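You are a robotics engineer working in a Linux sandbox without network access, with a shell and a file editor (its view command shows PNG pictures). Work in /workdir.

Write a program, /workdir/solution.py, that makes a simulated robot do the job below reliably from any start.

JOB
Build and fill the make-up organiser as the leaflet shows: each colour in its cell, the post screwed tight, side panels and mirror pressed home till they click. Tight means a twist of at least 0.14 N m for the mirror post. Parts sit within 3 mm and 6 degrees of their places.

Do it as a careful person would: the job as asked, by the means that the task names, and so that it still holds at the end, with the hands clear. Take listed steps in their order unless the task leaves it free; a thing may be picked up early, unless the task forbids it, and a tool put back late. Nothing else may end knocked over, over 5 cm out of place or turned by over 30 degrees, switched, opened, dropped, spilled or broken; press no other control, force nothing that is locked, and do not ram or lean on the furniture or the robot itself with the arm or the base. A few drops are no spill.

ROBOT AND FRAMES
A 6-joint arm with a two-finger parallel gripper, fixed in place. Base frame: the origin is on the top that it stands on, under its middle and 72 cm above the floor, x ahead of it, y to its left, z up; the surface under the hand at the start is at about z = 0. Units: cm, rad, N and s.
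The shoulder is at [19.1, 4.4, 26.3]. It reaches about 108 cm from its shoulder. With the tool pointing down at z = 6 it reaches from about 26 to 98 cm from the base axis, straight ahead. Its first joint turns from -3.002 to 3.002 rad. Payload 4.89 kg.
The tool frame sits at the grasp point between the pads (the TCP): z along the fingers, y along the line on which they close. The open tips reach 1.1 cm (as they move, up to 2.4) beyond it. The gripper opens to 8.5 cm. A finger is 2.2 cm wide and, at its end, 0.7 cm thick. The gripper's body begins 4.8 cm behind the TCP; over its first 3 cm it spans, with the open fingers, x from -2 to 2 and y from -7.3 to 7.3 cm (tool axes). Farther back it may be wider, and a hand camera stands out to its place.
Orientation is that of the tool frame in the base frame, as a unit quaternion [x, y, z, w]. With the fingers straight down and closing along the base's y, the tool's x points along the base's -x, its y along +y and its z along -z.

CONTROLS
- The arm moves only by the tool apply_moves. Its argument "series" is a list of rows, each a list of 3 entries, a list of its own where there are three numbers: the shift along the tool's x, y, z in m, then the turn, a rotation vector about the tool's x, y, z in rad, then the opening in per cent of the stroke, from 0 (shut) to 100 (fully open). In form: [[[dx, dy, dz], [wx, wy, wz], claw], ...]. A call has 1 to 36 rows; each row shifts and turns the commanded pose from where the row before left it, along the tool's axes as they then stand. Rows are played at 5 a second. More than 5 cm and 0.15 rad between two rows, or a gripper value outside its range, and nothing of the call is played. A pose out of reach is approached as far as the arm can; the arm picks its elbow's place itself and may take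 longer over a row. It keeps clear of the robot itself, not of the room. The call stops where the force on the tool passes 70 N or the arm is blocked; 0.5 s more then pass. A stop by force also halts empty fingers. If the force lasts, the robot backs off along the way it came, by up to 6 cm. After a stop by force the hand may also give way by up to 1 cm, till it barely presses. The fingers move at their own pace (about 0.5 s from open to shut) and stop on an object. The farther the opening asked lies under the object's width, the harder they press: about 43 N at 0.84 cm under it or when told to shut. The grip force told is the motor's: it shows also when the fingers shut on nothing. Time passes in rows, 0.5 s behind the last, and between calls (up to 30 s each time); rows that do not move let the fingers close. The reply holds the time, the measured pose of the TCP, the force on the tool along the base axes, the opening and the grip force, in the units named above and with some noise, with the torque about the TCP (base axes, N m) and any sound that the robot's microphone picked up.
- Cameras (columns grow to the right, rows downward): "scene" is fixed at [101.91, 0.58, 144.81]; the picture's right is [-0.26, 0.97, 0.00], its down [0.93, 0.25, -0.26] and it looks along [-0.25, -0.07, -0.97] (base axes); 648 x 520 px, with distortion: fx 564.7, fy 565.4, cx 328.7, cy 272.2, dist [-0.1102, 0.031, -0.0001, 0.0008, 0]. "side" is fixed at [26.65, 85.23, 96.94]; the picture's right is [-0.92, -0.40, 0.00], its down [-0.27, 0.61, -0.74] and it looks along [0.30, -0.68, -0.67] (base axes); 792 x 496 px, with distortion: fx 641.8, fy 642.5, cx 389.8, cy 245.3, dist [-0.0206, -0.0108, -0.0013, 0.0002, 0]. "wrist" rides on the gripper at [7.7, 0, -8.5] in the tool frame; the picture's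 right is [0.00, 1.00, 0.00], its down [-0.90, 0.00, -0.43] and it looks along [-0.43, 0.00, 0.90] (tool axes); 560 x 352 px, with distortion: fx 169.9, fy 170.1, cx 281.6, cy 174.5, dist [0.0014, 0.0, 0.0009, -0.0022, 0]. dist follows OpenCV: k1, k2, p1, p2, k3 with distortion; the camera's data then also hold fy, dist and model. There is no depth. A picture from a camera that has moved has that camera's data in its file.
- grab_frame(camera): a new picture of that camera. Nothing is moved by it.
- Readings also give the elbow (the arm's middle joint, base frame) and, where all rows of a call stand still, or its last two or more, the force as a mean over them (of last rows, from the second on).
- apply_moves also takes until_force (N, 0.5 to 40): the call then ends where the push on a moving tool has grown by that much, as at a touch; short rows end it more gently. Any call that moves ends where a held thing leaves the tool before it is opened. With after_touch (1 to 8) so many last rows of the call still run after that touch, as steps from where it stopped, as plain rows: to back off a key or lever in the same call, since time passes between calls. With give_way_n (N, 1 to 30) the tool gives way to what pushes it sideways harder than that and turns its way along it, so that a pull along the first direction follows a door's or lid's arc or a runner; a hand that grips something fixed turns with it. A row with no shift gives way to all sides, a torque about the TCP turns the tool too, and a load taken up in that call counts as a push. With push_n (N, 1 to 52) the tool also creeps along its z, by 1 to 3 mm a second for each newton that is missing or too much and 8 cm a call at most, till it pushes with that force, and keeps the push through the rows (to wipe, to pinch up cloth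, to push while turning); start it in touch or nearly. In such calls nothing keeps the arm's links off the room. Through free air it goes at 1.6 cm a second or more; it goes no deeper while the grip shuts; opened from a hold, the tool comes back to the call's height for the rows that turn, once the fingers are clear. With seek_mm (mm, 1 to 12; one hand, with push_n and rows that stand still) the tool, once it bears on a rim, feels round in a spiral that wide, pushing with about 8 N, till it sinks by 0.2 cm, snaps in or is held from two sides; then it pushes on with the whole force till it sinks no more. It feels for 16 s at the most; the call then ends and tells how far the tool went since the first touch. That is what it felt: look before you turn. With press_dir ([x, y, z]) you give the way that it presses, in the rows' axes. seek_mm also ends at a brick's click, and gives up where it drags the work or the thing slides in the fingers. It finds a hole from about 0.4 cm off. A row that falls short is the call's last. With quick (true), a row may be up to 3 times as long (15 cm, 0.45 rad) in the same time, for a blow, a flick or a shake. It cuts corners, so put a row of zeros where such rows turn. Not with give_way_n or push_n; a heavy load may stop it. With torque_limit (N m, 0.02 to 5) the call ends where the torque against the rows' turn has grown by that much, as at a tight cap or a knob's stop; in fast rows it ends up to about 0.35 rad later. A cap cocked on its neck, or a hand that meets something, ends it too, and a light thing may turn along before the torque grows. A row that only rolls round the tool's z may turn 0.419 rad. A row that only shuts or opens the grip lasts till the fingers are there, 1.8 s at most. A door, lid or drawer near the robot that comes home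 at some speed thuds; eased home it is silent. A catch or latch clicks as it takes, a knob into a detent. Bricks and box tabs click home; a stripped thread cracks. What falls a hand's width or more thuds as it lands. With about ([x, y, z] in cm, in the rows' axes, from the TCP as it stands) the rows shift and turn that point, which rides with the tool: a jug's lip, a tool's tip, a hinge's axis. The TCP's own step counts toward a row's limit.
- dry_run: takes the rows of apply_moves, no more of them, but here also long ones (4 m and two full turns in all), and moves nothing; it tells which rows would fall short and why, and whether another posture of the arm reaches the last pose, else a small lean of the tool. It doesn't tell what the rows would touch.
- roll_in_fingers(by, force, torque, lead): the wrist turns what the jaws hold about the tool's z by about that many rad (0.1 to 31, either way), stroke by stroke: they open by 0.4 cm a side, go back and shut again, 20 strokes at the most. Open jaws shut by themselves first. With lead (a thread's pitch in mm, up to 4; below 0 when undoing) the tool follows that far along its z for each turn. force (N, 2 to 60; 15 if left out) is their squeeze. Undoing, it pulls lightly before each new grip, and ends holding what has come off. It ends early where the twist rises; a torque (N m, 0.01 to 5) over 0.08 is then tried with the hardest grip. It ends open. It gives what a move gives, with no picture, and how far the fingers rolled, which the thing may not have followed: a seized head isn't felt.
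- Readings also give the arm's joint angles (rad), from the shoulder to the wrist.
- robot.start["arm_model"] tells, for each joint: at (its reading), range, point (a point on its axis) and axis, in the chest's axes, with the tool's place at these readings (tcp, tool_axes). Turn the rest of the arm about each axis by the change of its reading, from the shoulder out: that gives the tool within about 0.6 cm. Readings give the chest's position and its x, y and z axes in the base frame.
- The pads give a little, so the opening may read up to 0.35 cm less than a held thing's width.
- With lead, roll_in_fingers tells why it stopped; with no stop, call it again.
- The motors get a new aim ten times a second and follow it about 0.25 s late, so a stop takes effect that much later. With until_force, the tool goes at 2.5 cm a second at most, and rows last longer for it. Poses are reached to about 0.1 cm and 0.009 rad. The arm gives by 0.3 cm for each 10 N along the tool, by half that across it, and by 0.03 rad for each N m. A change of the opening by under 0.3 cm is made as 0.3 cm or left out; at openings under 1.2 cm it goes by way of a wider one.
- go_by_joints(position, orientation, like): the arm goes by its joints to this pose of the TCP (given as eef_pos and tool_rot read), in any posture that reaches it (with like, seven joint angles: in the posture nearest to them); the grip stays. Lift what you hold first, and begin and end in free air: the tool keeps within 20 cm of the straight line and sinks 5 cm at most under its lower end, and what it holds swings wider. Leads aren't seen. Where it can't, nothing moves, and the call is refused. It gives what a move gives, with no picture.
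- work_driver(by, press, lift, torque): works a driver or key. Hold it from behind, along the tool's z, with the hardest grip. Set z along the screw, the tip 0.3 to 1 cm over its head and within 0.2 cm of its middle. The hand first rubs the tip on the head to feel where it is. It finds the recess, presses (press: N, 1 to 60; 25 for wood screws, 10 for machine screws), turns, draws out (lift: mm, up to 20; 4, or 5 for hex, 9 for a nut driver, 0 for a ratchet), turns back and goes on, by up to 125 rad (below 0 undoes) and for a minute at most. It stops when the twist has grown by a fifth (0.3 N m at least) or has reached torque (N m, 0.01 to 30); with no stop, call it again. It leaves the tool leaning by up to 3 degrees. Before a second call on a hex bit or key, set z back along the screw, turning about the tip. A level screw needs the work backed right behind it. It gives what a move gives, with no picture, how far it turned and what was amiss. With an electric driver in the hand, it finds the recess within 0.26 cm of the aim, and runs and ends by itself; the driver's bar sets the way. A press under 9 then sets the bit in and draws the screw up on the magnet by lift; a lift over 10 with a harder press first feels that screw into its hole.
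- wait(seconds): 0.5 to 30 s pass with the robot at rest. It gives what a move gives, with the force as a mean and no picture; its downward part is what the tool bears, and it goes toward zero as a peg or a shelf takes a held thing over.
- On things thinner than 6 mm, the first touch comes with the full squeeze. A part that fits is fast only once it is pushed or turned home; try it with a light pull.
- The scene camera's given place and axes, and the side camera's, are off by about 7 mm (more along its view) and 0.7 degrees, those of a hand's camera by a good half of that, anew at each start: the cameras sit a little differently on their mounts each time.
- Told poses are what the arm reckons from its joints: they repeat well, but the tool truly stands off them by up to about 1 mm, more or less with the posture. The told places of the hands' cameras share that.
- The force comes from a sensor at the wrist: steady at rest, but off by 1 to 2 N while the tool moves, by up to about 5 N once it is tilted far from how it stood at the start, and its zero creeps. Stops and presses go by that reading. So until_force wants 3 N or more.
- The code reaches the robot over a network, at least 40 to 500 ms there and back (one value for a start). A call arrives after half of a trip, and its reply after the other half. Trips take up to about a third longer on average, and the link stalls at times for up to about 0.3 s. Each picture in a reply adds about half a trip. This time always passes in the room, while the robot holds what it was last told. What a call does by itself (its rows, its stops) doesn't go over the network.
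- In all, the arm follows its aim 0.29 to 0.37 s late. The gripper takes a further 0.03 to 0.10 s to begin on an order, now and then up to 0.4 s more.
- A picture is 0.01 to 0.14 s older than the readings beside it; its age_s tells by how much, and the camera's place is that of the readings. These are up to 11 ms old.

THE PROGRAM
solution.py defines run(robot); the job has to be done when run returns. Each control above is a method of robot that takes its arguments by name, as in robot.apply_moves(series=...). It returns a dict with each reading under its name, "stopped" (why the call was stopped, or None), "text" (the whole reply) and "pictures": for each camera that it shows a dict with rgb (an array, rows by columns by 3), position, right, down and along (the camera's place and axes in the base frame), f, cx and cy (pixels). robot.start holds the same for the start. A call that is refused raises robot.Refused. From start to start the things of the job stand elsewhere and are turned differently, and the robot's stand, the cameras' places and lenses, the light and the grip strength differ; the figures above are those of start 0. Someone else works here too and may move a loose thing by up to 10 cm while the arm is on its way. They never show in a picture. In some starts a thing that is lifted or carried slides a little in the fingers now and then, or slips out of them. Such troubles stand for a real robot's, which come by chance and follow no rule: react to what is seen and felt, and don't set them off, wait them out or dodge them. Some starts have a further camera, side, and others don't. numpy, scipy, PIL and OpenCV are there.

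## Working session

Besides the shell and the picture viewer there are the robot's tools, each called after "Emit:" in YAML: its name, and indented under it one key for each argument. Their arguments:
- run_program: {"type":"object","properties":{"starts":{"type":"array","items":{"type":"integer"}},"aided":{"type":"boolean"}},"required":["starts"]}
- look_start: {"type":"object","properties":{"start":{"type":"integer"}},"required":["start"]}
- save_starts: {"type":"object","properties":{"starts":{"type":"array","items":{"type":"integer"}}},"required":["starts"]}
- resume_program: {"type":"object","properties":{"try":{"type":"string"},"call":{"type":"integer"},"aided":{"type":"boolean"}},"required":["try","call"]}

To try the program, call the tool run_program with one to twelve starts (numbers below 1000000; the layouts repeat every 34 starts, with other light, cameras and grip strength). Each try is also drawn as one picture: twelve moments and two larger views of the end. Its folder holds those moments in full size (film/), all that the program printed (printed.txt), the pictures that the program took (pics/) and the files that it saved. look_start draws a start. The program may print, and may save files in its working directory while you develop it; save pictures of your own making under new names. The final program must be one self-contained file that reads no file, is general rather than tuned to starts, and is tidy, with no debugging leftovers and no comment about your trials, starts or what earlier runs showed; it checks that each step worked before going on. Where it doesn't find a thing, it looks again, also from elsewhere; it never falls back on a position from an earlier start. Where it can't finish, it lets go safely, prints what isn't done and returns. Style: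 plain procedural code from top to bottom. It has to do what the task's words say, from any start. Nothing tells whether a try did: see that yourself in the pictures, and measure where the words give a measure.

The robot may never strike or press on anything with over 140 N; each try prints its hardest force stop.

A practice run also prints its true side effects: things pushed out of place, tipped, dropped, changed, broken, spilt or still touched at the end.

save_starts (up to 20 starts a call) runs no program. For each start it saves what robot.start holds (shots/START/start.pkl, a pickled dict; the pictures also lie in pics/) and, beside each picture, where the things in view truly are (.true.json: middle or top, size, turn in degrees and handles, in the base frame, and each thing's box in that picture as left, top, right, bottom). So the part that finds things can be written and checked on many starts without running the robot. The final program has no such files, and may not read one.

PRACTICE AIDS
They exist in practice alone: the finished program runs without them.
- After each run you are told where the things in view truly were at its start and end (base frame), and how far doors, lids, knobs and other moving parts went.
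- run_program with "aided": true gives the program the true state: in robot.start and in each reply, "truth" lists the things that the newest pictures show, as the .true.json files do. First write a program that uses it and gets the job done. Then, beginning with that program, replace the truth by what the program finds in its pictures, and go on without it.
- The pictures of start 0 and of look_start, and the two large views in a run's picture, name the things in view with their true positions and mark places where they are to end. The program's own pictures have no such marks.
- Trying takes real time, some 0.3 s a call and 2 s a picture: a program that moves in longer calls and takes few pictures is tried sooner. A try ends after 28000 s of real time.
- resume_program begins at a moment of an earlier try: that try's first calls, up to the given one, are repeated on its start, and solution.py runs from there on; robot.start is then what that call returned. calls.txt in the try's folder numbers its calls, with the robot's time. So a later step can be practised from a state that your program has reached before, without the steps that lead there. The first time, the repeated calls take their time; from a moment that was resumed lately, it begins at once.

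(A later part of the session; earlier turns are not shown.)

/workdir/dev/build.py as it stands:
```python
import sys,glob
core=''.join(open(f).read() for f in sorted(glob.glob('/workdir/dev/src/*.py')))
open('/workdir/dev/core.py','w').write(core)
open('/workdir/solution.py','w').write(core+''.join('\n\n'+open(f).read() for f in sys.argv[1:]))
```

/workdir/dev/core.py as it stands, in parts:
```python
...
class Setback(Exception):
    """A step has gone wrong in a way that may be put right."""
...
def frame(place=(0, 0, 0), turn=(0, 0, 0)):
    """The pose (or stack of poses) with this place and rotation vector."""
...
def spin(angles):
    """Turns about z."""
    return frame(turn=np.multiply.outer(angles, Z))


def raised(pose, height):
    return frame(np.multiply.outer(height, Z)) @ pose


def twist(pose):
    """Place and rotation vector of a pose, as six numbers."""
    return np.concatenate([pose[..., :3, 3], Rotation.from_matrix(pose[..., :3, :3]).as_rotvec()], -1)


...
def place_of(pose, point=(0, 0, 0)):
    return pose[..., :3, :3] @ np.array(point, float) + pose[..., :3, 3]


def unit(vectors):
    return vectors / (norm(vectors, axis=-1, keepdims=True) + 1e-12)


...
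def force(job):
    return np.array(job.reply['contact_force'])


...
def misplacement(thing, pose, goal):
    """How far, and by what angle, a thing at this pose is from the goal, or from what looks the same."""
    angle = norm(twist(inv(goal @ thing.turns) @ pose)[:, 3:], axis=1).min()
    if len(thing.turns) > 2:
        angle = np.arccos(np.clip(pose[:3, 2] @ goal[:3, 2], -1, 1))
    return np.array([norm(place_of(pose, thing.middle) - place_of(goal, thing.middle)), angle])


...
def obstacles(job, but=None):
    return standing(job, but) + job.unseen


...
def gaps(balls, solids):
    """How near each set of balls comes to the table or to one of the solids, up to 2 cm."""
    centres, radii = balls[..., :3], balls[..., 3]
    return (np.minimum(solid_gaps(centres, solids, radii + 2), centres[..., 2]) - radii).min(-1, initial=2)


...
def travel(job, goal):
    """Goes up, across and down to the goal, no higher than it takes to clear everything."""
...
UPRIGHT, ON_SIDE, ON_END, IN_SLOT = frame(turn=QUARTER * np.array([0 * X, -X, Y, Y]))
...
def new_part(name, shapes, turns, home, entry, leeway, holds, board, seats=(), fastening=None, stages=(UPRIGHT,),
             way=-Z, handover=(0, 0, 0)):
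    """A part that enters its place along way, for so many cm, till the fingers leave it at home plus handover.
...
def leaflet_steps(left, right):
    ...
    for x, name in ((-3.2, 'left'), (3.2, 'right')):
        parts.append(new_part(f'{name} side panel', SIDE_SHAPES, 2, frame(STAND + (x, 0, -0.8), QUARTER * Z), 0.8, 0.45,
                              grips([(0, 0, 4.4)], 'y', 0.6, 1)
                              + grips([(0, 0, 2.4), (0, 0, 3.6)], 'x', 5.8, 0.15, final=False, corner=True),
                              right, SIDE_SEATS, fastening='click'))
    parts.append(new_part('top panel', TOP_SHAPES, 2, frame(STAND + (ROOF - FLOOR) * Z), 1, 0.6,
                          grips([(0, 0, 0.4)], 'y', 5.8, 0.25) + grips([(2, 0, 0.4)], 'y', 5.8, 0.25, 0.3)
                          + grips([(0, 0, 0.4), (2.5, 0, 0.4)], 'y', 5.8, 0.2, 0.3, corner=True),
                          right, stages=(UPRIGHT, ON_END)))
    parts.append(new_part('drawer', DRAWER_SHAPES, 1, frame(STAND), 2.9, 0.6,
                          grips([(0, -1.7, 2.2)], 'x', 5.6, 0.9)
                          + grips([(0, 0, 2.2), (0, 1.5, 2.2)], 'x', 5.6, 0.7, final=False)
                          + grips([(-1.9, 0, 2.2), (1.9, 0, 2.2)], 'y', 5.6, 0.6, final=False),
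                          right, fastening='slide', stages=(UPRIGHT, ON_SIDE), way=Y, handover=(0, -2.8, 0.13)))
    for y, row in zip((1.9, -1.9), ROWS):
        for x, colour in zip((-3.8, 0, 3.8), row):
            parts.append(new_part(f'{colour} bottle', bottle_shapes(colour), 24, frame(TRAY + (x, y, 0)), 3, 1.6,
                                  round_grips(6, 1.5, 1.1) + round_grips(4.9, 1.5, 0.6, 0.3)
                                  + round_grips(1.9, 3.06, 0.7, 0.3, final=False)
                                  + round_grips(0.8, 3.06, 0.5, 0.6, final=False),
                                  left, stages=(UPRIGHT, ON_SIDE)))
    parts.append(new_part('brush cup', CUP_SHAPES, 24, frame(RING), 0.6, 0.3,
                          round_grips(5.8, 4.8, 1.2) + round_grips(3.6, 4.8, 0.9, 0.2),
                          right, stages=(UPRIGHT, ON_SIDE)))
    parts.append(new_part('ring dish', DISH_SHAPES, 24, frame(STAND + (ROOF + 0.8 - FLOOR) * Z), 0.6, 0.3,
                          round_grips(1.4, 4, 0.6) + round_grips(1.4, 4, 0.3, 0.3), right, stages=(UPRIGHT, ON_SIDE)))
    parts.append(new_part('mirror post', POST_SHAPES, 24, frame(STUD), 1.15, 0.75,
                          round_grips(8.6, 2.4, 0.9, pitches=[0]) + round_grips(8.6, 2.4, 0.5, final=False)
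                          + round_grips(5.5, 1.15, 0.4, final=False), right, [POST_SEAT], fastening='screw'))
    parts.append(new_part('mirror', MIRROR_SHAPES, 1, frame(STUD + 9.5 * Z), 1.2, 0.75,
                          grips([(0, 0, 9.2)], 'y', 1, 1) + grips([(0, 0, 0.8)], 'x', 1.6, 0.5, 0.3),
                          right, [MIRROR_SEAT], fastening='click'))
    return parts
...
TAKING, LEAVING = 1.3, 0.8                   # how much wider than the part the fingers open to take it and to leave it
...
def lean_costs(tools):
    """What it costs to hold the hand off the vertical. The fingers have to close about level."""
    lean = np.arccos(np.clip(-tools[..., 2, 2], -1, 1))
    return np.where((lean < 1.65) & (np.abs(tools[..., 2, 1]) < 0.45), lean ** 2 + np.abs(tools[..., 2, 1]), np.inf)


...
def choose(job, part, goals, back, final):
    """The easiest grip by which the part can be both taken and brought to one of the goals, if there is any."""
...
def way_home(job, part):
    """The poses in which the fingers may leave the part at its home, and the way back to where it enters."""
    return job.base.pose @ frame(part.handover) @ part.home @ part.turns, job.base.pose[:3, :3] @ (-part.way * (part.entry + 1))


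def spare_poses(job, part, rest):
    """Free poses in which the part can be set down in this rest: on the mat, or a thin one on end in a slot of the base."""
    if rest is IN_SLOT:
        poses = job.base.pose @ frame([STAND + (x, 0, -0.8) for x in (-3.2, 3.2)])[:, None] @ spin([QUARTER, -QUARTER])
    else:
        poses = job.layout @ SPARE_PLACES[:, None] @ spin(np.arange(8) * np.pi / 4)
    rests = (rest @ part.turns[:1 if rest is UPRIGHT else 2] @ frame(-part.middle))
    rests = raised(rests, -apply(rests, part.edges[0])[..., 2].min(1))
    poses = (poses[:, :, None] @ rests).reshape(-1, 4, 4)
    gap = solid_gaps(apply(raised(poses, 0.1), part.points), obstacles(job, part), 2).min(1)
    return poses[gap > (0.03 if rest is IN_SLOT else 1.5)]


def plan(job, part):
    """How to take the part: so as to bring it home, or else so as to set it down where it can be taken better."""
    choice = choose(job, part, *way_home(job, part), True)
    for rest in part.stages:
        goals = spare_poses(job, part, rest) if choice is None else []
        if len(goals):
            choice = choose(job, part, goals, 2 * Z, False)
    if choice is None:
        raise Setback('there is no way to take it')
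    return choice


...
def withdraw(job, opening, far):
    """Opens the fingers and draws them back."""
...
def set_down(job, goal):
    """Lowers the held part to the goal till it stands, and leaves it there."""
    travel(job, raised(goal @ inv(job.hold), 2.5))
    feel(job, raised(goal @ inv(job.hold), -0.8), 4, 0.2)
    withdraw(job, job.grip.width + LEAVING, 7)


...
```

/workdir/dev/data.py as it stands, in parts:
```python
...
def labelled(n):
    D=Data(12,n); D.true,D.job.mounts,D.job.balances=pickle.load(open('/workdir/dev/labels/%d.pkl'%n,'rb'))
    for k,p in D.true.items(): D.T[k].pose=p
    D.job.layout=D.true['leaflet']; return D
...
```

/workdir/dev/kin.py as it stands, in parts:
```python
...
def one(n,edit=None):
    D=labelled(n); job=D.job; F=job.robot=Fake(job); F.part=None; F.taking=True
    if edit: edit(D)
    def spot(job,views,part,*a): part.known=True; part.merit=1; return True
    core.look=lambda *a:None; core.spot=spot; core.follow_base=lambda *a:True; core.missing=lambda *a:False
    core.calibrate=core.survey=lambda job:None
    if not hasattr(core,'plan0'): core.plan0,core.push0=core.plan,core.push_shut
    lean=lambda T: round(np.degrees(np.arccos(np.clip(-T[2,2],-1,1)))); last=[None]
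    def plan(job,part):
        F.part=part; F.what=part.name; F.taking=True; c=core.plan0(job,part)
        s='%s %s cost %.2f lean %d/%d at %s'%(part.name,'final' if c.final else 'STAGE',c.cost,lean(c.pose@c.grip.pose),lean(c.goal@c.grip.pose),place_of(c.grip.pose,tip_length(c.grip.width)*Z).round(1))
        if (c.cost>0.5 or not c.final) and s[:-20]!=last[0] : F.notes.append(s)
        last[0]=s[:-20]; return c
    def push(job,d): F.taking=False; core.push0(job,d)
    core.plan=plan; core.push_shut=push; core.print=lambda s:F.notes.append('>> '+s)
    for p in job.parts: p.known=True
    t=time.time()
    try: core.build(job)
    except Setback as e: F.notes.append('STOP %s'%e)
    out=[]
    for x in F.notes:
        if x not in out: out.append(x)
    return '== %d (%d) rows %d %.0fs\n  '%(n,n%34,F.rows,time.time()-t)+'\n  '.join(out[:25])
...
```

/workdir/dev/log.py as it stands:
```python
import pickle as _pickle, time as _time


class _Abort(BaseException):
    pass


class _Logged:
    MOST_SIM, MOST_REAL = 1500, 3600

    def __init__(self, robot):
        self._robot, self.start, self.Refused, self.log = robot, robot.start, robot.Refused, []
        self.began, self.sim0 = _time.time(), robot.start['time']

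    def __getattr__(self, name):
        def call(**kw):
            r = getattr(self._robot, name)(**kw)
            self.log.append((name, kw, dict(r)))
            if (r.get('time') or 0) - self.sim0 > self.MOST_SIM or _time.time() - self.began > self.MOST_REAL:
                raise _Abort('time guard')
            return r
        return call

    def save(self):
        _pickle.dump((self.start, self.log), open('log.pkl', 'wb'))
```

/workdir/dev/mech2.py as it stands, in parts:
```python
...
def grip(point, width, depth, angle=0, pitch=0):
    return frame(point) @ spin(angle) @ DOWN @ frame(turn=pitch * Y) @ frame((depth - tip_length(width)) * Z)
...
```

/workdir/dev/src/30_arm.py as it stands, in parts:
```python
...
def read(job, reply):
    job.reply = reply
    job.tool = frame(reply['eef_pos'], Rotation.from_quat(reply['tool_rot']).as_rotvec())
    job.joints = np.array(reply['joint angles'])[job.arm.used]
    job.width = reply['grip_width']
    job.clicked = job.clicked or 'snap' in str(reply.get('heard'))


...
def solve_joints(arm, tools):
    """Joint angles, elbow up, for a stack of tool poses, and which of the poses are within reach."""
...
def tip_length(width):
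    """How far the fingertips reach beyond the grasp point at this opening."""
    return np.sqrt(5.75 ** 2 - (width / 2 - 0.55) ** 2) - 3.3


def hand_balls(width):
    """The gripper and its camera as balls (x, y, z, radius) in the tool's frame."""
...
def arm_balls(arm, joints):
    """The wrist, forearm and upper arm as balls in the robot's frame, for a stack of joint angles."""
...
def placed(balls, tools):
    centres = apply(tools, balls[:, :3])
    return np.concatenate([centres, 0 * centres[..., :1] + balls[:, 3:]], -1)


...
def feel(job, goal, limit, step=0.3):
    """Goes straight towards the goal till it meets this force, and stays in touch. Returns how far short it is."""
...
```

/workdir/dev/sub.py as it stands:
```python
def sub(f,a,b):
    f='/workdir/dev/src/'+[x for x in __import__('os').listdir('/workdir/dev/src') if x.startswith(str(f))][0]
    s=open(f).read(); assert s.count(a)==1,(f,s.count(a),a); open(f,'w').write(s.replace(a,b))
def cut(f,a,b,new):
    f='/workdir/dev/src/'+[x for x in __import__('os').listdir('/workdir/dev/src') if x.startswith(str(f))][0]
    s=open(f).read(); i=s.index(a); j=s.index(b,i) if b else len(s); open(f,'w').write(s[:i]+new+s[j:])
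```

```bash
cd /workdir/dev; cat > p2.py <<'E'
from data import *
for n,c in ((34,'teal'),(46,'orange'),(50,'teal'),(56,'blue'),(60,'teal'),(61,'yellow'),(66,'yellow'),(67,'orange')):
    D=labelled(n); job=D.job; p=D.T[c+' bottle']
    for q in job.parts[:job.parts.index(p)]: q.pose=job.base.pose@q.home
    rad=unit((p.pose[:3,3]-job.arm.points[0])*(1,1,0))
    print('==',n,c,'dist',norm((p.pose[:3,3]-job.arm.points[0])[:2]).round(1),'axis·radial',(p.pose[:3,2]@rad).round(2), 'later',[(q.name,place_of(inv(job.layout)@q.pose).round(0)) for q in job.parts[job.parts.index(p)+1:] if 'bottle' in q.name], place_of(inv(job.layout)@p.pose).round(0))
    rows=[]
    for g in p.grips:
        tools=p.pose@p.turns@g.pose; lc=lean_costs(tools)
        for T in tools[np.isfinite(lc)]:
            q,ok=solve_joints(job.arm,T[None])
            if not ok[0]: continue
            o=obstacles(job,p); B=placed(hand_balls(g.width+TAKING),T[None]); A=arm_balls(job.arm,q)
            each={t.name:(min(gaps(B+(0,0,50,0),[(t,raised(P,50))])[0],9),gaps(A+(0,0,50,0),[(t,raised(P,50))])[0]) for t,P in o}
            worst=min(each,key=lambda k:min(each[k]))
            own=gaps(B+(0,0,50,0),[(p,raised(p.pose,50))])[0]
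            rows.append((min(gaps(B,o)[0],gaps(A,o)[0]-.5,own),'lean %.0f roll %.2f w %.1f at %s table %.2f/%.1f own %.2f %s %s q2 %.2f q4 %.2f'%(np.degrees(np.arccos(-T[2,2])),T[2,1],g.width,place_of(g.pose,tip_length(g.width)*Z).round(1),gaps(B,[])[0],gaps(A,[])[0],own,worst,np.round(each[worst],2),q[0,2],q[0,4])))
    for r in sorted(rows,reverse=True)[:4]: print('   %.2f %s'%r)
E
python p2.py
```

```text
== 34 teal dist 100.3 axis·radial 0.93 later [('yellow bottle', array([-19., -16.,   1.]))] [-44. -11.   1.]
   0.66 lean 31 roll 0.01 w 3.1 at [0.4 0.  1.1] table 0.66/2.0 own 0.68 left board [1.71 2.  ] q2 0.49 q4 1.71
   0.66 lean 31 roll -0.01 w 3.1 at [-0.4  0.   1. ] table 0.66/2.0 own 0.68 left board [1.71 2.  ] q2 0.49 q4 1.71
   0.52 lean 31 roll 0.01 w 3.1 at [0.6 0.  2.2] table 0.52/2.0 own 0.68 stand [2. 2.] q2 0.36 q4 1.71
   0.52 lean 31 roll -0.01 w 3.1 at [-0.6  0.   2.2] table 0.52/2.0 own 0.68 stand [2. 2.] q2 0.36 q4 1.71
== 46 orange dist 97.5 axis·radial 0.94 later [('blue bottle', array([-27.,   0.,   1.])), ('teal bottle', array([-22., -16.,   1.])), ('yellow bottle', array([-23.,  -8.,   1.]))] [-44. -11.   2.]
   0.68 lean 29 roll 0.04 w 3.1 at [0.4 0.  1.1] table 0.76/2.0 own 0.68 stand [2. 2.] q2 0.70 q4 1.64
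   0.68 lean 29 roll -0.04 w 3.1 at [-0.4  0.   1. ] table 0.76/2.0 own 0.68 stand [2. 2.] q2 0.70 q4 1.64
   0.68 lean 14 roll 0.04 w 3.1 at [0.5 0.  0.9] table 0.95/2.0 own 0.68 stand [2. 2.] q2 0.14 q4 1.58
   0.68 lean 14 roll -0.04 w 3.1 at [-0.5  0.   0.9] table 0.95/2.0 own 0.68 stand [2. 2.] q2 0.14 q4 1.58
== 50 teal dist 98.7 axis·radial 0.94 later [('yellow bottle', array([-31.,  -5.,   1.]))] [-45.  -6.   2.]
   0.68 lean 29 roll -0.01 w 3.1 at [-0.4  0.   1. ] table 0.83/2.0 own 0.68 left board [1.74 2.  ] q2 0.60 q4 1.68
   0.67 lean 44 roll -0.01 w 3.1 at [-0.4  0.   1.2] table 0.67/2.0 own 0.69 left board [1.47 2.  ] q2 0.80 q4 1.74
   0.63 lean 29 roll -0.01 w 3.1 at [-0.6  0.   2.2] table 0.63/2.0 own 0.68 stand [2. 2.] q2 0.50 q4 1.68
   0.50 lean 44 roll -0.01 w 3.1 at [-0.5  0.   2.4] table 0.50/2.0 own 0.68 left board [1.93 2.  ] q2 0.72 q4 1.74
== 56 blue dist 101.2 axis·radial 0.43 later [('teal bottle', array([-39., -11.,   1.])), ('yellow bottle', array([-27.,  -8.,   1.]))] [-41. -19.   3.]
   0.69 lean 28 roll -0.43 w 3.1 at [0.4 0.  1.2] table 0.94/2.0 own 0.69 teal bottle [0.72 2.  ] q2 0.43 q4 1.39
   0.69 lean 28 roll 0.43 w 3.1 at [-0.4  0.   1.2] table 0.94/2.0 own 0.69 left board [1.72 2.  ] q2 0.43 q4 1.39
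   0.68 lean 25 roll 0.43 w 3.1 at [-0.4  0.   1. ] table 1.06/2.0 own 0.68 left board [1.82 2.  ] q2 0.22 q4 1.68
   0.68 lean 25 roll -0.43 w 3.1 at [0.4 0.  1.1] table 1.06/2.0 own 0.68 left board [1.82 2.  ] q2 0.22 q4 1.68
== 60 teal dist 101.9 axis·radial 0.9 later [('yellow bottle', array([-22., -13.,   1.]))] [-44. -16.   2.]
   0.21 lean 32 roll 0.26 w 3.1 at [0.4 0.  1.1] table 0.21/2.0 own 0.68 left board [1.88 2.  ] q2 0.45 q4 1.49
   0.21 lean 32 roll -0.26 w 3.1 at [-0.4  0.   1. ] table 0.21/2.0 own 0.68 left board [1.88 2.  ] q2 0.45 q4 1.49
   0.01 lean 32 roll 0.26 w 3.1 at [0.6 0.  2.2] table 0.01/2.0 own 0.68 stand [2. 2.] q2 0.30 q4 1.49
   0.01 lean 32 roll -0.26 w 3.1 at [-0.6  0.   2.2] table 0.01/2.0 own 0.68 stand [2. 2.] q2 0.30 q4 1.49
== 61 yellow dist 103.8 axis·radial 0.89 later [] [-43. -15.   2.]
   0.66 lean 44 roll -0.01 w 3.1 at [-0.4  0.   1.2] table 0.66/2.0 own 0.69 left board [1.44 2.  ] q2 0.19 q4 1.85
   0.58 lean 44 roll 0.01 w 3.1 at [0.4 0.  1.2] table 0.66/2.0 own 0.69 left board [0.58 2.  ] q2 0.20 q4 1.85
   0.18 lean 32 roll 0.26 w 3.1 at [0.4 0.  1.1] table 0.18/2.0 own 0.68 left board [1.39 2.  ] q2 0.12 q4 1.51
   0.18 lean 32 roll -0.26 w 3.1 at [-0.4  0.   1. ] table 0.18/2.0 own 0.68 left board [1.39 2.  ] q2 0.11 q4 1.51
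== 66 yellow dist 101.1 axis·radial 0.88 later [] [-45. -12.   2.]
   0.60 lean 29 roll -0.14 w 3.1 at [-0.4  0.   1. ] table 0.60/2.0 own 0.68 left board [1.39 2.  ] q2 0.41 q4 1.63
   0.60 lean 29 roll 0.14 w 3.1 at [0.4 0.  1.1] table 0.60/2.0 own 0.68 left board [1.39 2.  ] q2 0.41 q4 1.63
   0.47 lean 44 roll -0.13 w 3.1 at [0.4 0.  1.2] table 0.47/2.0 own 0.69 left board [0.73 2.  ] q2 0.44 q4 1.96
   0.47 lean 44 roll 0.13 w 3.1 at [-0.4  0.   1.2] table 0.47/2.0 own 0.69 left board [1.23 2.  ] q2 0.44 q4 1.96
== 67 orange dist 96.4 axis·radial 0.38 later [('blue bottle', array([-27.,   1.,   1.])), ('teal bottle', array([-42.,  -8.,   1.])), ('yellow bottle', array([-18.,  -6.,   1.]))] [-36. -19.   3.]
   0.69 lean 23 roll 0.33 w 3.1 at [-0.4  0.   1.2] table 1.18/2.0 own 0.69 stand [2. 2.] q2 0.70 q4 1.37
   0.69 lean 23 roll -0.33 w 3.1 at [0.4 0.  1.2] table 1.18/2.0 own 0.69 stand [2. 2.] q2 0.70 q4 1.37
   0.69 lean 16 roll 0.12 w 3.1 at [-0.4  0.   1.2] table 1.70/2.0 own 0.69 stand [2. 2.] q2 0.30 q4 1.35
   0.69 lean 16 roll -0.12 w 3.1 at [0.4 0.  1.2] table 1.70/2.0 own 0.69 stand [2. 2.] q2 0.30 q4 1.35
```

```bash
cd /workdir/dev; cat > ed3.py <<'E'
from sub import *
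sub(70,"rests = (rest @ part.turns[:1 if rest is UPRIGHT else 2] @ frame(-part.middle))","rests = rest @ spin([0] if rest is UPRIGHT or len(part.turns) == 1 else [0, np.pi]) @ frame(-part.middle)")
sub(55,"left, stages=(UPRIGHT, ON_SIDE)))","left, stages=(UPRIGHT, ON_END)))")
sub(55,"""0.9, 0.2),
                          right, stages=(UPRIGHT, ON_SIDE)))""","""0.9, 0.2),
                          right, stages=(UPRIGHT, ON_END)))""")
sub(55,"right, stages=(UPRIGHT, ON_SIDE)))\n    parts.append(new_part('mirror post'","right, stages=(UPRIGHT, ON_END)))\n    parts.append(new_part('mirror post'")
E
python ed3.py; python build.py; OMP_NUM_THREADS=1 python kin.py
```

```text
== 34 (0) rows 1829 27s
  teal bottle STAGE cost 0.97 lean 31/30 at [0.6 0.  2.2]
  teal bottle STAGE cost 0.95 lean 31/30 at [0.6 0.  2.2]
  teal bottle HIT hand -0.35 arm 2.00 held inf
  teal bottle HIT hand -0.28 arm 2.00 held 1.00
  teal bottle STAGE cost 0.61 lean 0/0 at [0.6 0.  4.9]
  teal bottle STAGE cost 0.60 lean 0/0 at [0.6 0.  4.9]
  STOP the teal bottle does not get into its place
== 35 (1) rows 1770 12s
  brush cup final cost 1.26 lean 44/45 at [0.8 0.  5. ]
  brush cup final cost 1.28 lean 44/45 at [-0.8  0.   5. ]
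  mirror HIT hand 2.00 arm 2.00 held -0.27
== 41 (7) rows 1779 13s
  orange bottle final cost 1.67 lean 45/45 at [-0.4  0.   4.5]
  orange bottle final cost 1.64 lean 45/45 at [-0.4  0.   4.5]
  mirror HIT hand 2.00 arm 2.00 held -0.27
== 46 (12) rows 1619 24s
  orange bottle STAGE cost 0.79 lean 14/15 at [0.5 0.  0.9]
  orange bottle STAGE cost 0.77 lean 14/15 at [0.5 0.  0.9]
  orange bottle HIT hand -0.01 arm 2.00 held inf
  orange bottle STAGE cost 0.61 lean 0/0 at [0.6 0.  4.9]
  STOP the orange bottle does not get into its place
== 50 (16) rows 1410 14s
  teal bottle STAGE cost 1.17 lean 20/15 at [0.5 0.  0.9]
  teal bottle STAGE cost 1.15 lean 29/30 at [-0.6  0.   2.2]
  teal bottle HIT hand -0.33 arm 2.00 held inf
  teal bottle HIT hand -0.26 arm 2.00 held 1.00
  >> teal bottle: there is no way to take it
  STOP the teal bottle does not get into its place
== 56 (22) rows 1698 24s
  blue bottle STAGE cost 1.50 lean 25/30 at [-0.4  0.   1. ]
  blue bottle HIT hand -0.18 arm 2.00 held inf
  blue bottle HIT hand -0.10 arm 2.00 held 1.00
  blue bottle STAGE cost 0.61 lean 0/0 at [-0.6  0.   4.9]
  blue bottle STAGE cost 0.60 lean 0/0 at [-0.6  0.   4.9]
  STOP the blue bottle does not get into its place
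== 60 (26) rows 1802 26s
  top panel final cost 0.59 lean 16/0 at [0.  0.  0.1]
  top panel final cost 0.56 lean 16/0 at [0.  0.  0.1]
  teal bottle STAGE cost 1.68 lean 32/30 at [0.4 0.  1.1]
  teal bottle STAGE cost 1.67 lean 32/30 at [0.4 0.  1.1]
  teal bottle HIT hand -0.18 arm 2.00 held inf
  teal bottle HIT hand -0.11 arm 2.00 held 1.00
  teal bottle STAGE cost 0.61 lean 0/0 at [0.6 0.  4.9]
  STOP the teal bottle does not get into its place
== 61 (27) rows 1878 25s
  yellow bottle STAGE cost 1.71 lean 32/30 at [0.4 0.  1.1]
  yellow bottle STAGE cost 1.70 lean 32/30 at [0.4 0.  1.1]
  yellow bottle HIT hand -0.19 arm 2.00 held inf
  yellow bottle HIT hand -0.11 arm 2.00 held 1.00
  yellow bottle STAGE cost 0.61 lean 0/0 at [0.6 0.  4.9]
  STOP the yellow bottle does not get into its place
== 66 (32) rows 1925 27s
  orange bottle final cost 1.57 lean 43/45 at [-0.8  0.   5.2]
  orange bottle final cost 1.54 lean 43/45 at [-0.8  0.   5.2]
  yellow bottle STAGE cost 1.14 lean 29/30 at [0.6 0.  2.2]
  yellow bottle STAGE cost 1.09 lean 29/30 at [0.6 0.  2.2]
  yellow bottle HIT hand -0.34 arm 2.00 held inf
  yellow bottle HIT hand -0.27 arm 2.00 held 1.00
  yellow bottle STAGE cost 0.60 lean 0/0 at [0.6 0.  4.9]
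  STOP the yellow bottle does not get into its place
== 67 (33) rows 1600 21s
  orange bottle STAGE cost 0.97 lean 26/15 at [-0.7  0.   2.1]
  orange bottle HIT hand -0.20 arm 2.00 held inf
  orange bottle HIT hand -0.12 arm 2.00 held 1.00
  orange bottle STAGE cost 0.61 lean 0/0 at [-0.6  0.   4.9]
  orange bottle STAGE cost 0.60 lean 0/0 at [-0.6  0.   4.9]
  STOP the orange bottle does not get into its place
```

```bash
cd /workdir/dev; python - <<'E'
s=open('kin.py').read()
s=s.replace("    core.plan=plan;","""    def set_down(job,goal):
        travel(job, raised(goal @ inv(job.hold), 2.5)); feel(job, goal @ inv(job.hold), 4, 0.2); withdraw(job, job.grip.width + LEAVING, 7)
    core.set_down=set_down
    core.plan=plan;""").replace("h<-0.17","h<-0.3")
open('kin.py','w').write(s)
E
OMP_NUM_THREADS=1 python kin.py
```

```text
== 34 (0) rows 1846 15s
  teal bottle STAGE cost 0.97 lean 31/30 at [0.6 0.  2.2]
  teal bottle STAGE cost 0.95 lean 31/30 at [0.6 0.  2.2]
  teal bottle final cost 1.86 lean 30/60 at [0.5 0.  4.6]
== 35 (1) rows 1770 12s
  brush cup final cost 1.26 lean 44/45 at [0.8 0.  5. ]
  brush cup final cost 1.28 lean 44/45 at [-0.8  0.   5. ]
== 41 (7) rows 1779 12s
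  orange bottle final cost 1.67 lean 45/45 at [-0.4  0.   4.5]
  orange bottle final cost 1.64 lean 45/45 at [-0.4  0.   4.5]
== 46 (12) rows 1834 14s
  orange bottle STAGE cost 0.79 lean 14/15 at [0.5 0.  0.9]
  orange bottle STAGE cost 0.77 lean 14/15 at [0.5 0.  0.9]
  orange bottle final cost 1.69 lean 30/60 at [1.  0.  5.4]
  brush cup final cost 0.57 lean 30/30 at [-0.6  0.   4.8]
  brush cup final cost 0.55 lean 30/30 at [-0.6  0.   4.8]
  ring dish final cost 0.52 lean 15/15 at [-0.1  0.   1.1]
  mirror final cost 0.56 lean 30/30 at [0.5 0.  8.3]
  mirror final cost 0.55 lean 30/30 at [0.5 0.  8.3]
== 50 (16) rows 1763 30s
  teal bottle STAGE cost 1.17 lean 20/15 at [0.5 0.  0.9]
  teal bottle STAGE cost 1.15 lean 29/30 at [-0.6  0.   2.2]
  teal bottle STAGE cost 0.45 lean 15/15 at [-0.6  0.   5.1]
  STOP the teal bottle does not get into its place
== 56 (22) rows 1852 14s
  blue bottle STAGE cost 1.50 lean 25/30 at [-0.4  0.   1. ]
  blue bottle final cost 1.62 lean 45/45 at [0.4 0.  4.5]
  blue bottle final cost 1.61 lean 45/45 at [0.4 0.  4.5]
== 60 (26) rows 1825 12s
  top panel final cost 0.59 lean 16/0 at [0.  0.  0.1]
  top panel final cost 0.56 lean 16/0 at [0.  0.  0.1]
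  teal bottle STAGE cost 1.68 lean 32/30 at [0.4 0.  1.1]
  teal bottle STAGE cost 1.67 lean 32/30 at [0.4 0.  1.1]
  teal bottle final cost 1.68 lean 30/60 at [1.  0.  5.4]
== 61 (27) rows 1798 13s
  yellow bottle STAGE cost 1.71 lean 32/30 at [0.4 0.  1.1]
  yellow bottle STAGE cost 1.70 lean 32/30 at [0.4 0.  1.1]
  yellow bottle final cost 1.68 lean 30/60 at [1.  0.  5.4]
  yellow bottle final cost 1.69 lean 30/60 at [1.  0.  5.4]
== 66 (32) rows 1847 16s
  orange bottle final cost 1.57 lean 43/45 at [-0.8  0.   5.2]
  orange bottle final cost 1.54 lean 43/45 at [-0.8  0.   5.2]
  yellow bottle STAGE cost 1.14 lean 29/30 at [0.6 0.  2.2]
  yellow bottle STAGE cost 1.09 lean 29/30 at [0.6 0.  2.2]
  yellow bottle final cost 1.67 lean 30/60 at [1.  0.  5.4]
== 67 (33) rows 1853 13s
  orange bottle STAGE cost 0.97 lean 26/15 at [-0.7  0.   2.1]
  orange bottle final cost 1.62 lean 45/45 at [0.4 0.  4.5]
```

```bash
cd /workdir/dev; cat > ed4.py <<'E'
from sub import *
cut(70,"def plan(",None,'''def first_step(job, part, stages):
    """How to take the part so as to bring it home, at once or by way of these rests; None if there is no way."""
    choice, start = choose(job, part, *way_home(job, part), True), part.pose
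    for k, rest in enumerate(stages if choice is None else ()):
        goals = spare_poses(job, part, rest)
        for _ in range(5):
            choice = choose(job, part, goals, 2 * Z, False) if len(goals) else None
            if choice is None:
                break
            part.pose = choice.goal
            onward, part.pose = first_step(job, part, stages[:k]), start
            if onward:
                return choice
            goals, choice = goals[[np.any(misplacement(part, goal, choice.goal) > (1, 0.1)) for goal in goals]], None
    return choice


def plan(job, part):
    choice = first_step(job, part, part.stages)
    if choice is None:
        raise Setback('there is no way to take it')
    return choice
''')
E
python ed4.py; python build.py; OMP_NUM_THREADS=1 python kin.py 50 34 46
cat > trace.py <<'E'
# ---- development trace
np.set_printoptions(suppress=True, linewidth=200, precision=2)
_LINES, _STATES = [], []


def _note(job, *a):
    _LINES.append('%4d %5.0f ' % (len(job.robot.log), job.reply['time']) + ' '.join(str(x) for x in a))


def _state(job, what):
    _STATES.append((len(job.robot.log), what, {t.name: t.pose for t in job.things}, dict(job.balances), {k: v.copy() for k, v in job.mounts.items()},
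                    job.held and job.held.name, getattr(job, 'hold', None), [p.name for p in job.parts if p.done], getattr(job, 'layout', None)))


def _wrap(name, after, state=False):
    inner = globals()[name]

    def outer(job, *a, **k):
        before = dict(base=job.base.pose, hold=getattr(job, 'hold', None), t=_time.process_time(),
                      pose=[getattr(x, 'pose', None) for x in a if hasattr(x, 'shapes')])
        if state:
            _state(job, (name, [x.name for x in a if hasattr(x, 'shapes')], [x for x in a if not hasattr(x, 'shapes') and not (isinstance(x, list) and x and hasattr(x[0], 'soft'))] if name == 'find' else None,
                         [v.call for x in a if isinstance(x, list) for v in x if hasattr(v, 'soft')]))
        try:
            out = inner(job, *a, **k)
        except Setback as e:
            if not hasattr(e, 'told'):
                e.told = True
                _note(job, '!!', name, e)
                job.setbacks = getattr(job, 'setbacks', 0) + 1
                if job.setbacks > _MOST_SETBACKS:
                    raise _Abort('too many setbacks')
            raise
        after(job, out, before, *a, **k)
        return out
    globals()[name] = outer


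def _found(job, out, b, views, thing, *a):
    old = b['pose'][0]
    _note(job, ' find', thing.name, '%.2f' % thing.merit, '' if old is None or not out else misplacement(thing, thing.pose, old),
          '' if thing.pose is None or job.base.pose is None else place_of(inv(job.base.pose) @ thing.pose), '' if thing.pose is None or thing.pose[2, 2] > .995 else 'up %.2f' % thing.pose[2, 2], '%.0fs' % (_time.process_time() - b['t']))


_MOST_SETBACKS = 12
_lean = lambda T: round(np.degrees(np.arccos(np.clip(-T[2, 2], -1, 1))))
_wrap('look', lambda job, out, b, *a: setattr(out, 'call', len(job.robot.log)))
_wrap('find', _found, True)
_wrap('feel', lambda job, out, b, goal, lim, *a: _note(job, ' feel', lim, 'short %.2f' % out, 'miss', (job.tool - job.aim)[:3, 3], 'F', force(job) - job.unloaded, 'snap' if job.clicked else ''))
_wrap('plan', lambda job, c, b, part: _note(job, ' plan %.2f' % c.cost, 'final' if c.final else 'STAGE', _lean(c.pose @ c.grip.pose), _lean(c.goal @ c.grip.pose), place_of(c.grip.pose, tip_length(c.grip.width) * Z), '%.0fs' % (_time.process_time() - b['t'])), True)
_wrap('take', lambda job, out, b, *a: _note(job, ' took', bool(out), job.width, job.reply['finger_force']))
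_wrap('follow_base', lambda job, out, b, *a: _note(job, ' base', out, twist(inv(b['base']) @ job.base.pose)[[0, 1, 5]] * (1, 1, 10)), True)
_wrap('missing', lambda job, out, b, views, part: out and _note(job, ' MISSING', part.name))
_wrap('press_home', lambda job, out, b: _note(job, ' pressed', out, [r['contact_force'][2] for n, k, r in job.robot.log[-6:] if 'contact_force' in r]))
_wrap('screw_tight', lambda job, out, b, part: _note(job, ' screwed', place_of(inv(job.base.pose) @ job.tool @ job.hold), job.reply['stopped']))
_wrap('advance', lambda job, out, b, part: _note(job, '==', part.name, 'done' if part.done else 'on'))
for _name in ('locate', 'insert', 'check', 'set_down', 'push_shut', 'travel', 'clear_hand', 'calibrate'):
    _wrap(_name, lambda *a, **k: 0)
_run = run


def run(robot):
    robot = _Logged(robot)
    try:
        _run(robot)
    except _Abort as e:
        print('ABORT', e)
    finally:
        open('trace.txt', 'w').write('\n'.join(_LINES) + '\n')
        _pickle.dump(_STATES, open('states.pkl', 'wb'))
        robot.save()
        print('calls', len(robot.log), 'cpu', round(_time.process_time()))
E
sed -i 's/MOST_SIM, MOST_REAL = 1500, 3600/MOST_SIM, MOST_REAL = 1900, 3000/' log.py; python build.py log.py trace.py; python -m pyflakes core.py
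```

```text
== 50 (16) rows 1811 17s
  teal bottle STAGE cost 1.17 lean 20/15 at [0.5 0.  0.9]
  teal bottle STAGE cost 1.16 lean 20/15 at [0.5 0.  0.9]
  teal bottle final cost 1.69 lean 30/60 at [1.  0.  5.4]
== 34 (0) rows 1846 15s
  teal bottle STAGE cost 0.97 lean 31/30 at [0.6 0.  2.2]
  teal bottle STAGE cost 0.95 lean 31/30 at [0.6 0.  2.2]
  teal bottle final cost 1.86 lean 30/60 at [0.5 0.  4.6]
== 46 (12) rows 1834 16s
  orange bottle STAGE cost 0.79 lean 14/15 at [0.5 0.  0.9]
  orange bottle STAGE cost 0.77 lean 14/15 at [0.5 0.  0.9]
  orange bottle final cost 1.69 lean 30/60 at [1.  0.  5.4]
  brush cup final cost 0.57 lean 30/30 at [-0.6  0.   4.8]
  brush cup final cost 0.55 lean 30/30 at [-0.6  0.   4.8]
  ring dish final cost 0.52 lean 15/15 at [-0.1  0.   1.1]
  mirror final cost 0.56 lean 30/30 at [0.5 0.  8.3]
  mirror final cost 0.55 lean 30/30 at [0.5 0.  8.3]
python3.13: No module named pyflakes
```

Emit:
run_program:
  starts: [9,34]
  aided: true

```text
start 9: the program ran to its end; ended at 975 s after 472 calls; force stops 0; side effects: none; picture: runs/013_start9/film.png
truly, at the start (base frame, cm): organiser base middle [60.1, -13.4, 1.8], turned 135.0 degrees; long divider middle [75.1, -40.7, 2.4], turned 133.0 degrees; short divider middle [86.4, -41.7, 2.4], turned -137.0 degrees; short divider middle [74.7, -29.3, 2.4], turned -137.0 degrees; nail varnish bottle middle [90.3, -26.2, 4.4], turned 133.0 degrees; nail varnish bottle middle [82.6, -37.7, 4.4], turned 133.0 degrees; nail varnish bottle middle [85.5, -19.9, 4.4], turned 85.0 degrees; nail varnish bottle middle [78.4, -33.3, 4.4], turned 133.0 degrees; nail varnish bottle middle [97.3, -33.8, 4.4], turned 13.0 degrees; nail varnish bottle middle [82.8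, -25.5, 4.4], turned 165.0 degrees; top panel middle [52.3, 13.3, 2.4], turned 114.0 degrees; little drawer middle [40.3, 23.5, 2.8], turned -70.0 degrees; ring dish middle [39.1, 11.1, 2.2], turned 135.0 degrees; brush cup middle [32.2, 14.5, 4.5], turned 135.0 degrees; side panel middle [46.7, 3.5, 3.8], turned 135.0 degrees; side panel middle [43.1, 7.1, 3.8], turned 135.0 degrees
truly, at the end (base frame, cm): organiser base middle [60.0, -13.5, 1.8], turned 135.0 degrees; long divider middle [67.1, -17.9, 2.9], turned 135.0 degrees; short divider middle [68.5, -19.3, 2.9], turned -135.0 degrees; short divider middle [65.8, -16.6, 2.9], turned -135.0 degrees; nail varnish bottle middle [68.4, -21.9, 4.9], turned 128.0 degrees; nail varnish bottle middle [65.9, -19.2, 4.9], turned 134.0 degrees; nail varnish bottle middle [63.1, -16.6, 4.9], turned 78.0 degrees; nail varnish bottle middle [71.2, -19.3, 4.9], turned 135.0 degrees; nail varnish bottle middle [68.7, -16.6, 4.9], turned 20.0 degrees; nail varnish bottle middle [65.7, -13.8, 4.9], turned 179.0 degrees; top panel middle [59.4, -9.3, 6.1], turned 135.0 degrees; little drawer middle [60.1, -8.6, 3.3], turned 135.0 degrees; ring dish middle [59.4, -9.3, 7.5], turned 88.0 degrees; brush cup middle [53.7, -3.6, 5.0], turned 163.0 degrees; side panel middle [61.7, -11.5, 3.5], turned 135.0 degrees; side panel middle [57.2, -7.0, 3.5], turned 135.0 degrees
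left short divider: it does not sit in its place
drawer: it does not go in
drawer: it does not show where it was
The organiser is built and filled.
calls 472 cpu 218

start 34: the program ran to its end; ended at 1094 s after 453 calls; force stops 0; side effects: none; picture: runs/013_start34/film.png
truly, at the start (base frame, cm): organiser base middle [60.4, -13.6, 1.8], turned 133.0 degrees; long divider middle [76.0, -40.6, 2.4], turned 135.0 degrees; short divider middle [87.3, -41.3, 2.4], turned -135.0 degrees; short divider middle [75.3, -29.3, 2.4], turned -135.0 degrees; nail varnish bottle middle [90.9, -25.8, 4.4], turned 135.0 degrees; nail varnish bottle middle [83.4, -37.5, 4.4], turned 135.0 degrees; nail varnish bottle middle [89.6, -20.6, 4.4], turned 48.0 degrees; nail varnish bottle middle [83.3, -24.7, 4.4], turned 115.0 degrees; nail varnish bottle middle [101.5, -40.0, 1.5], turned -133.0 degrees; nail varnish bottle middle [84.7, -16.5, 4.4], turned -138.0 degrees; top panel middle [53.5, 10.3, 2.4], turned -105.0 degrees; little drawer middle [43.6, 25.6, 2.7], turned 2.0 degrees; ring dish middle [38.8, 10.1, 2.2], turned 137.0 degrees; brush cup middle [34.3, 16.4, 4.5], turned -47.0 degrees; side panel middle [46.6, 2.8, 3.8], turned 137.0 degrees; side panel middle [42.9, 6.2, 3.8], turned 137.0 degrees
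truly, at the end (base frame, cm): organiser base middle [60.3, -13.6, 1.8], turned 133.0 degrees; long divider middle [67.3, -18.2, 2.9], turned 133.0 degrees; short divider middle [66.0, -16.8, 2.9], turned -136.0 degrees; short divider middle [68.6, -19.5, 2.9], turned -136.0 degrees; nail varnish bottle middle [68.4, -22.2, 4.9], turned 141.0 degrees; nail varnish bottle middle [65.9, -19.4, 4.9], turned 177.0 degrees; nail varnish bottle middle [63.4, -16.7, 4.9], turned 47.0 degrees; nail varnish bottle middle [71.3, -19.4, 4.9], turned 111.0 degrees; nail varnish bottle middle [68.5, -16.7, 4.9], turned -88.0 degrees; nail varnish bottle middle [65.9, -14.0, 4.9], turned -145.0 degrees; top panel middle [59.9, -9.4, 6.1], turned 134.0 degrees; little drawer middle [60.5, -8.7, 3.3], turned 133.0 degrees; ring dish middle [59.9, -9.4, 7.5], turned 112.0 degrees; brush cup middle [54.4, -3.5, 5.0], turned -66.0 degrees; side panel middle [62.1, -11.7, 3.5], turned 134.0 degrees; side panel middle [57.7, -7.1, 3.5], turned 134.0 degrees
long divider: there is no way to take it
right short divider: there is no way to take it
The organiser is built and filled.
calls 453 cpu 199
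```

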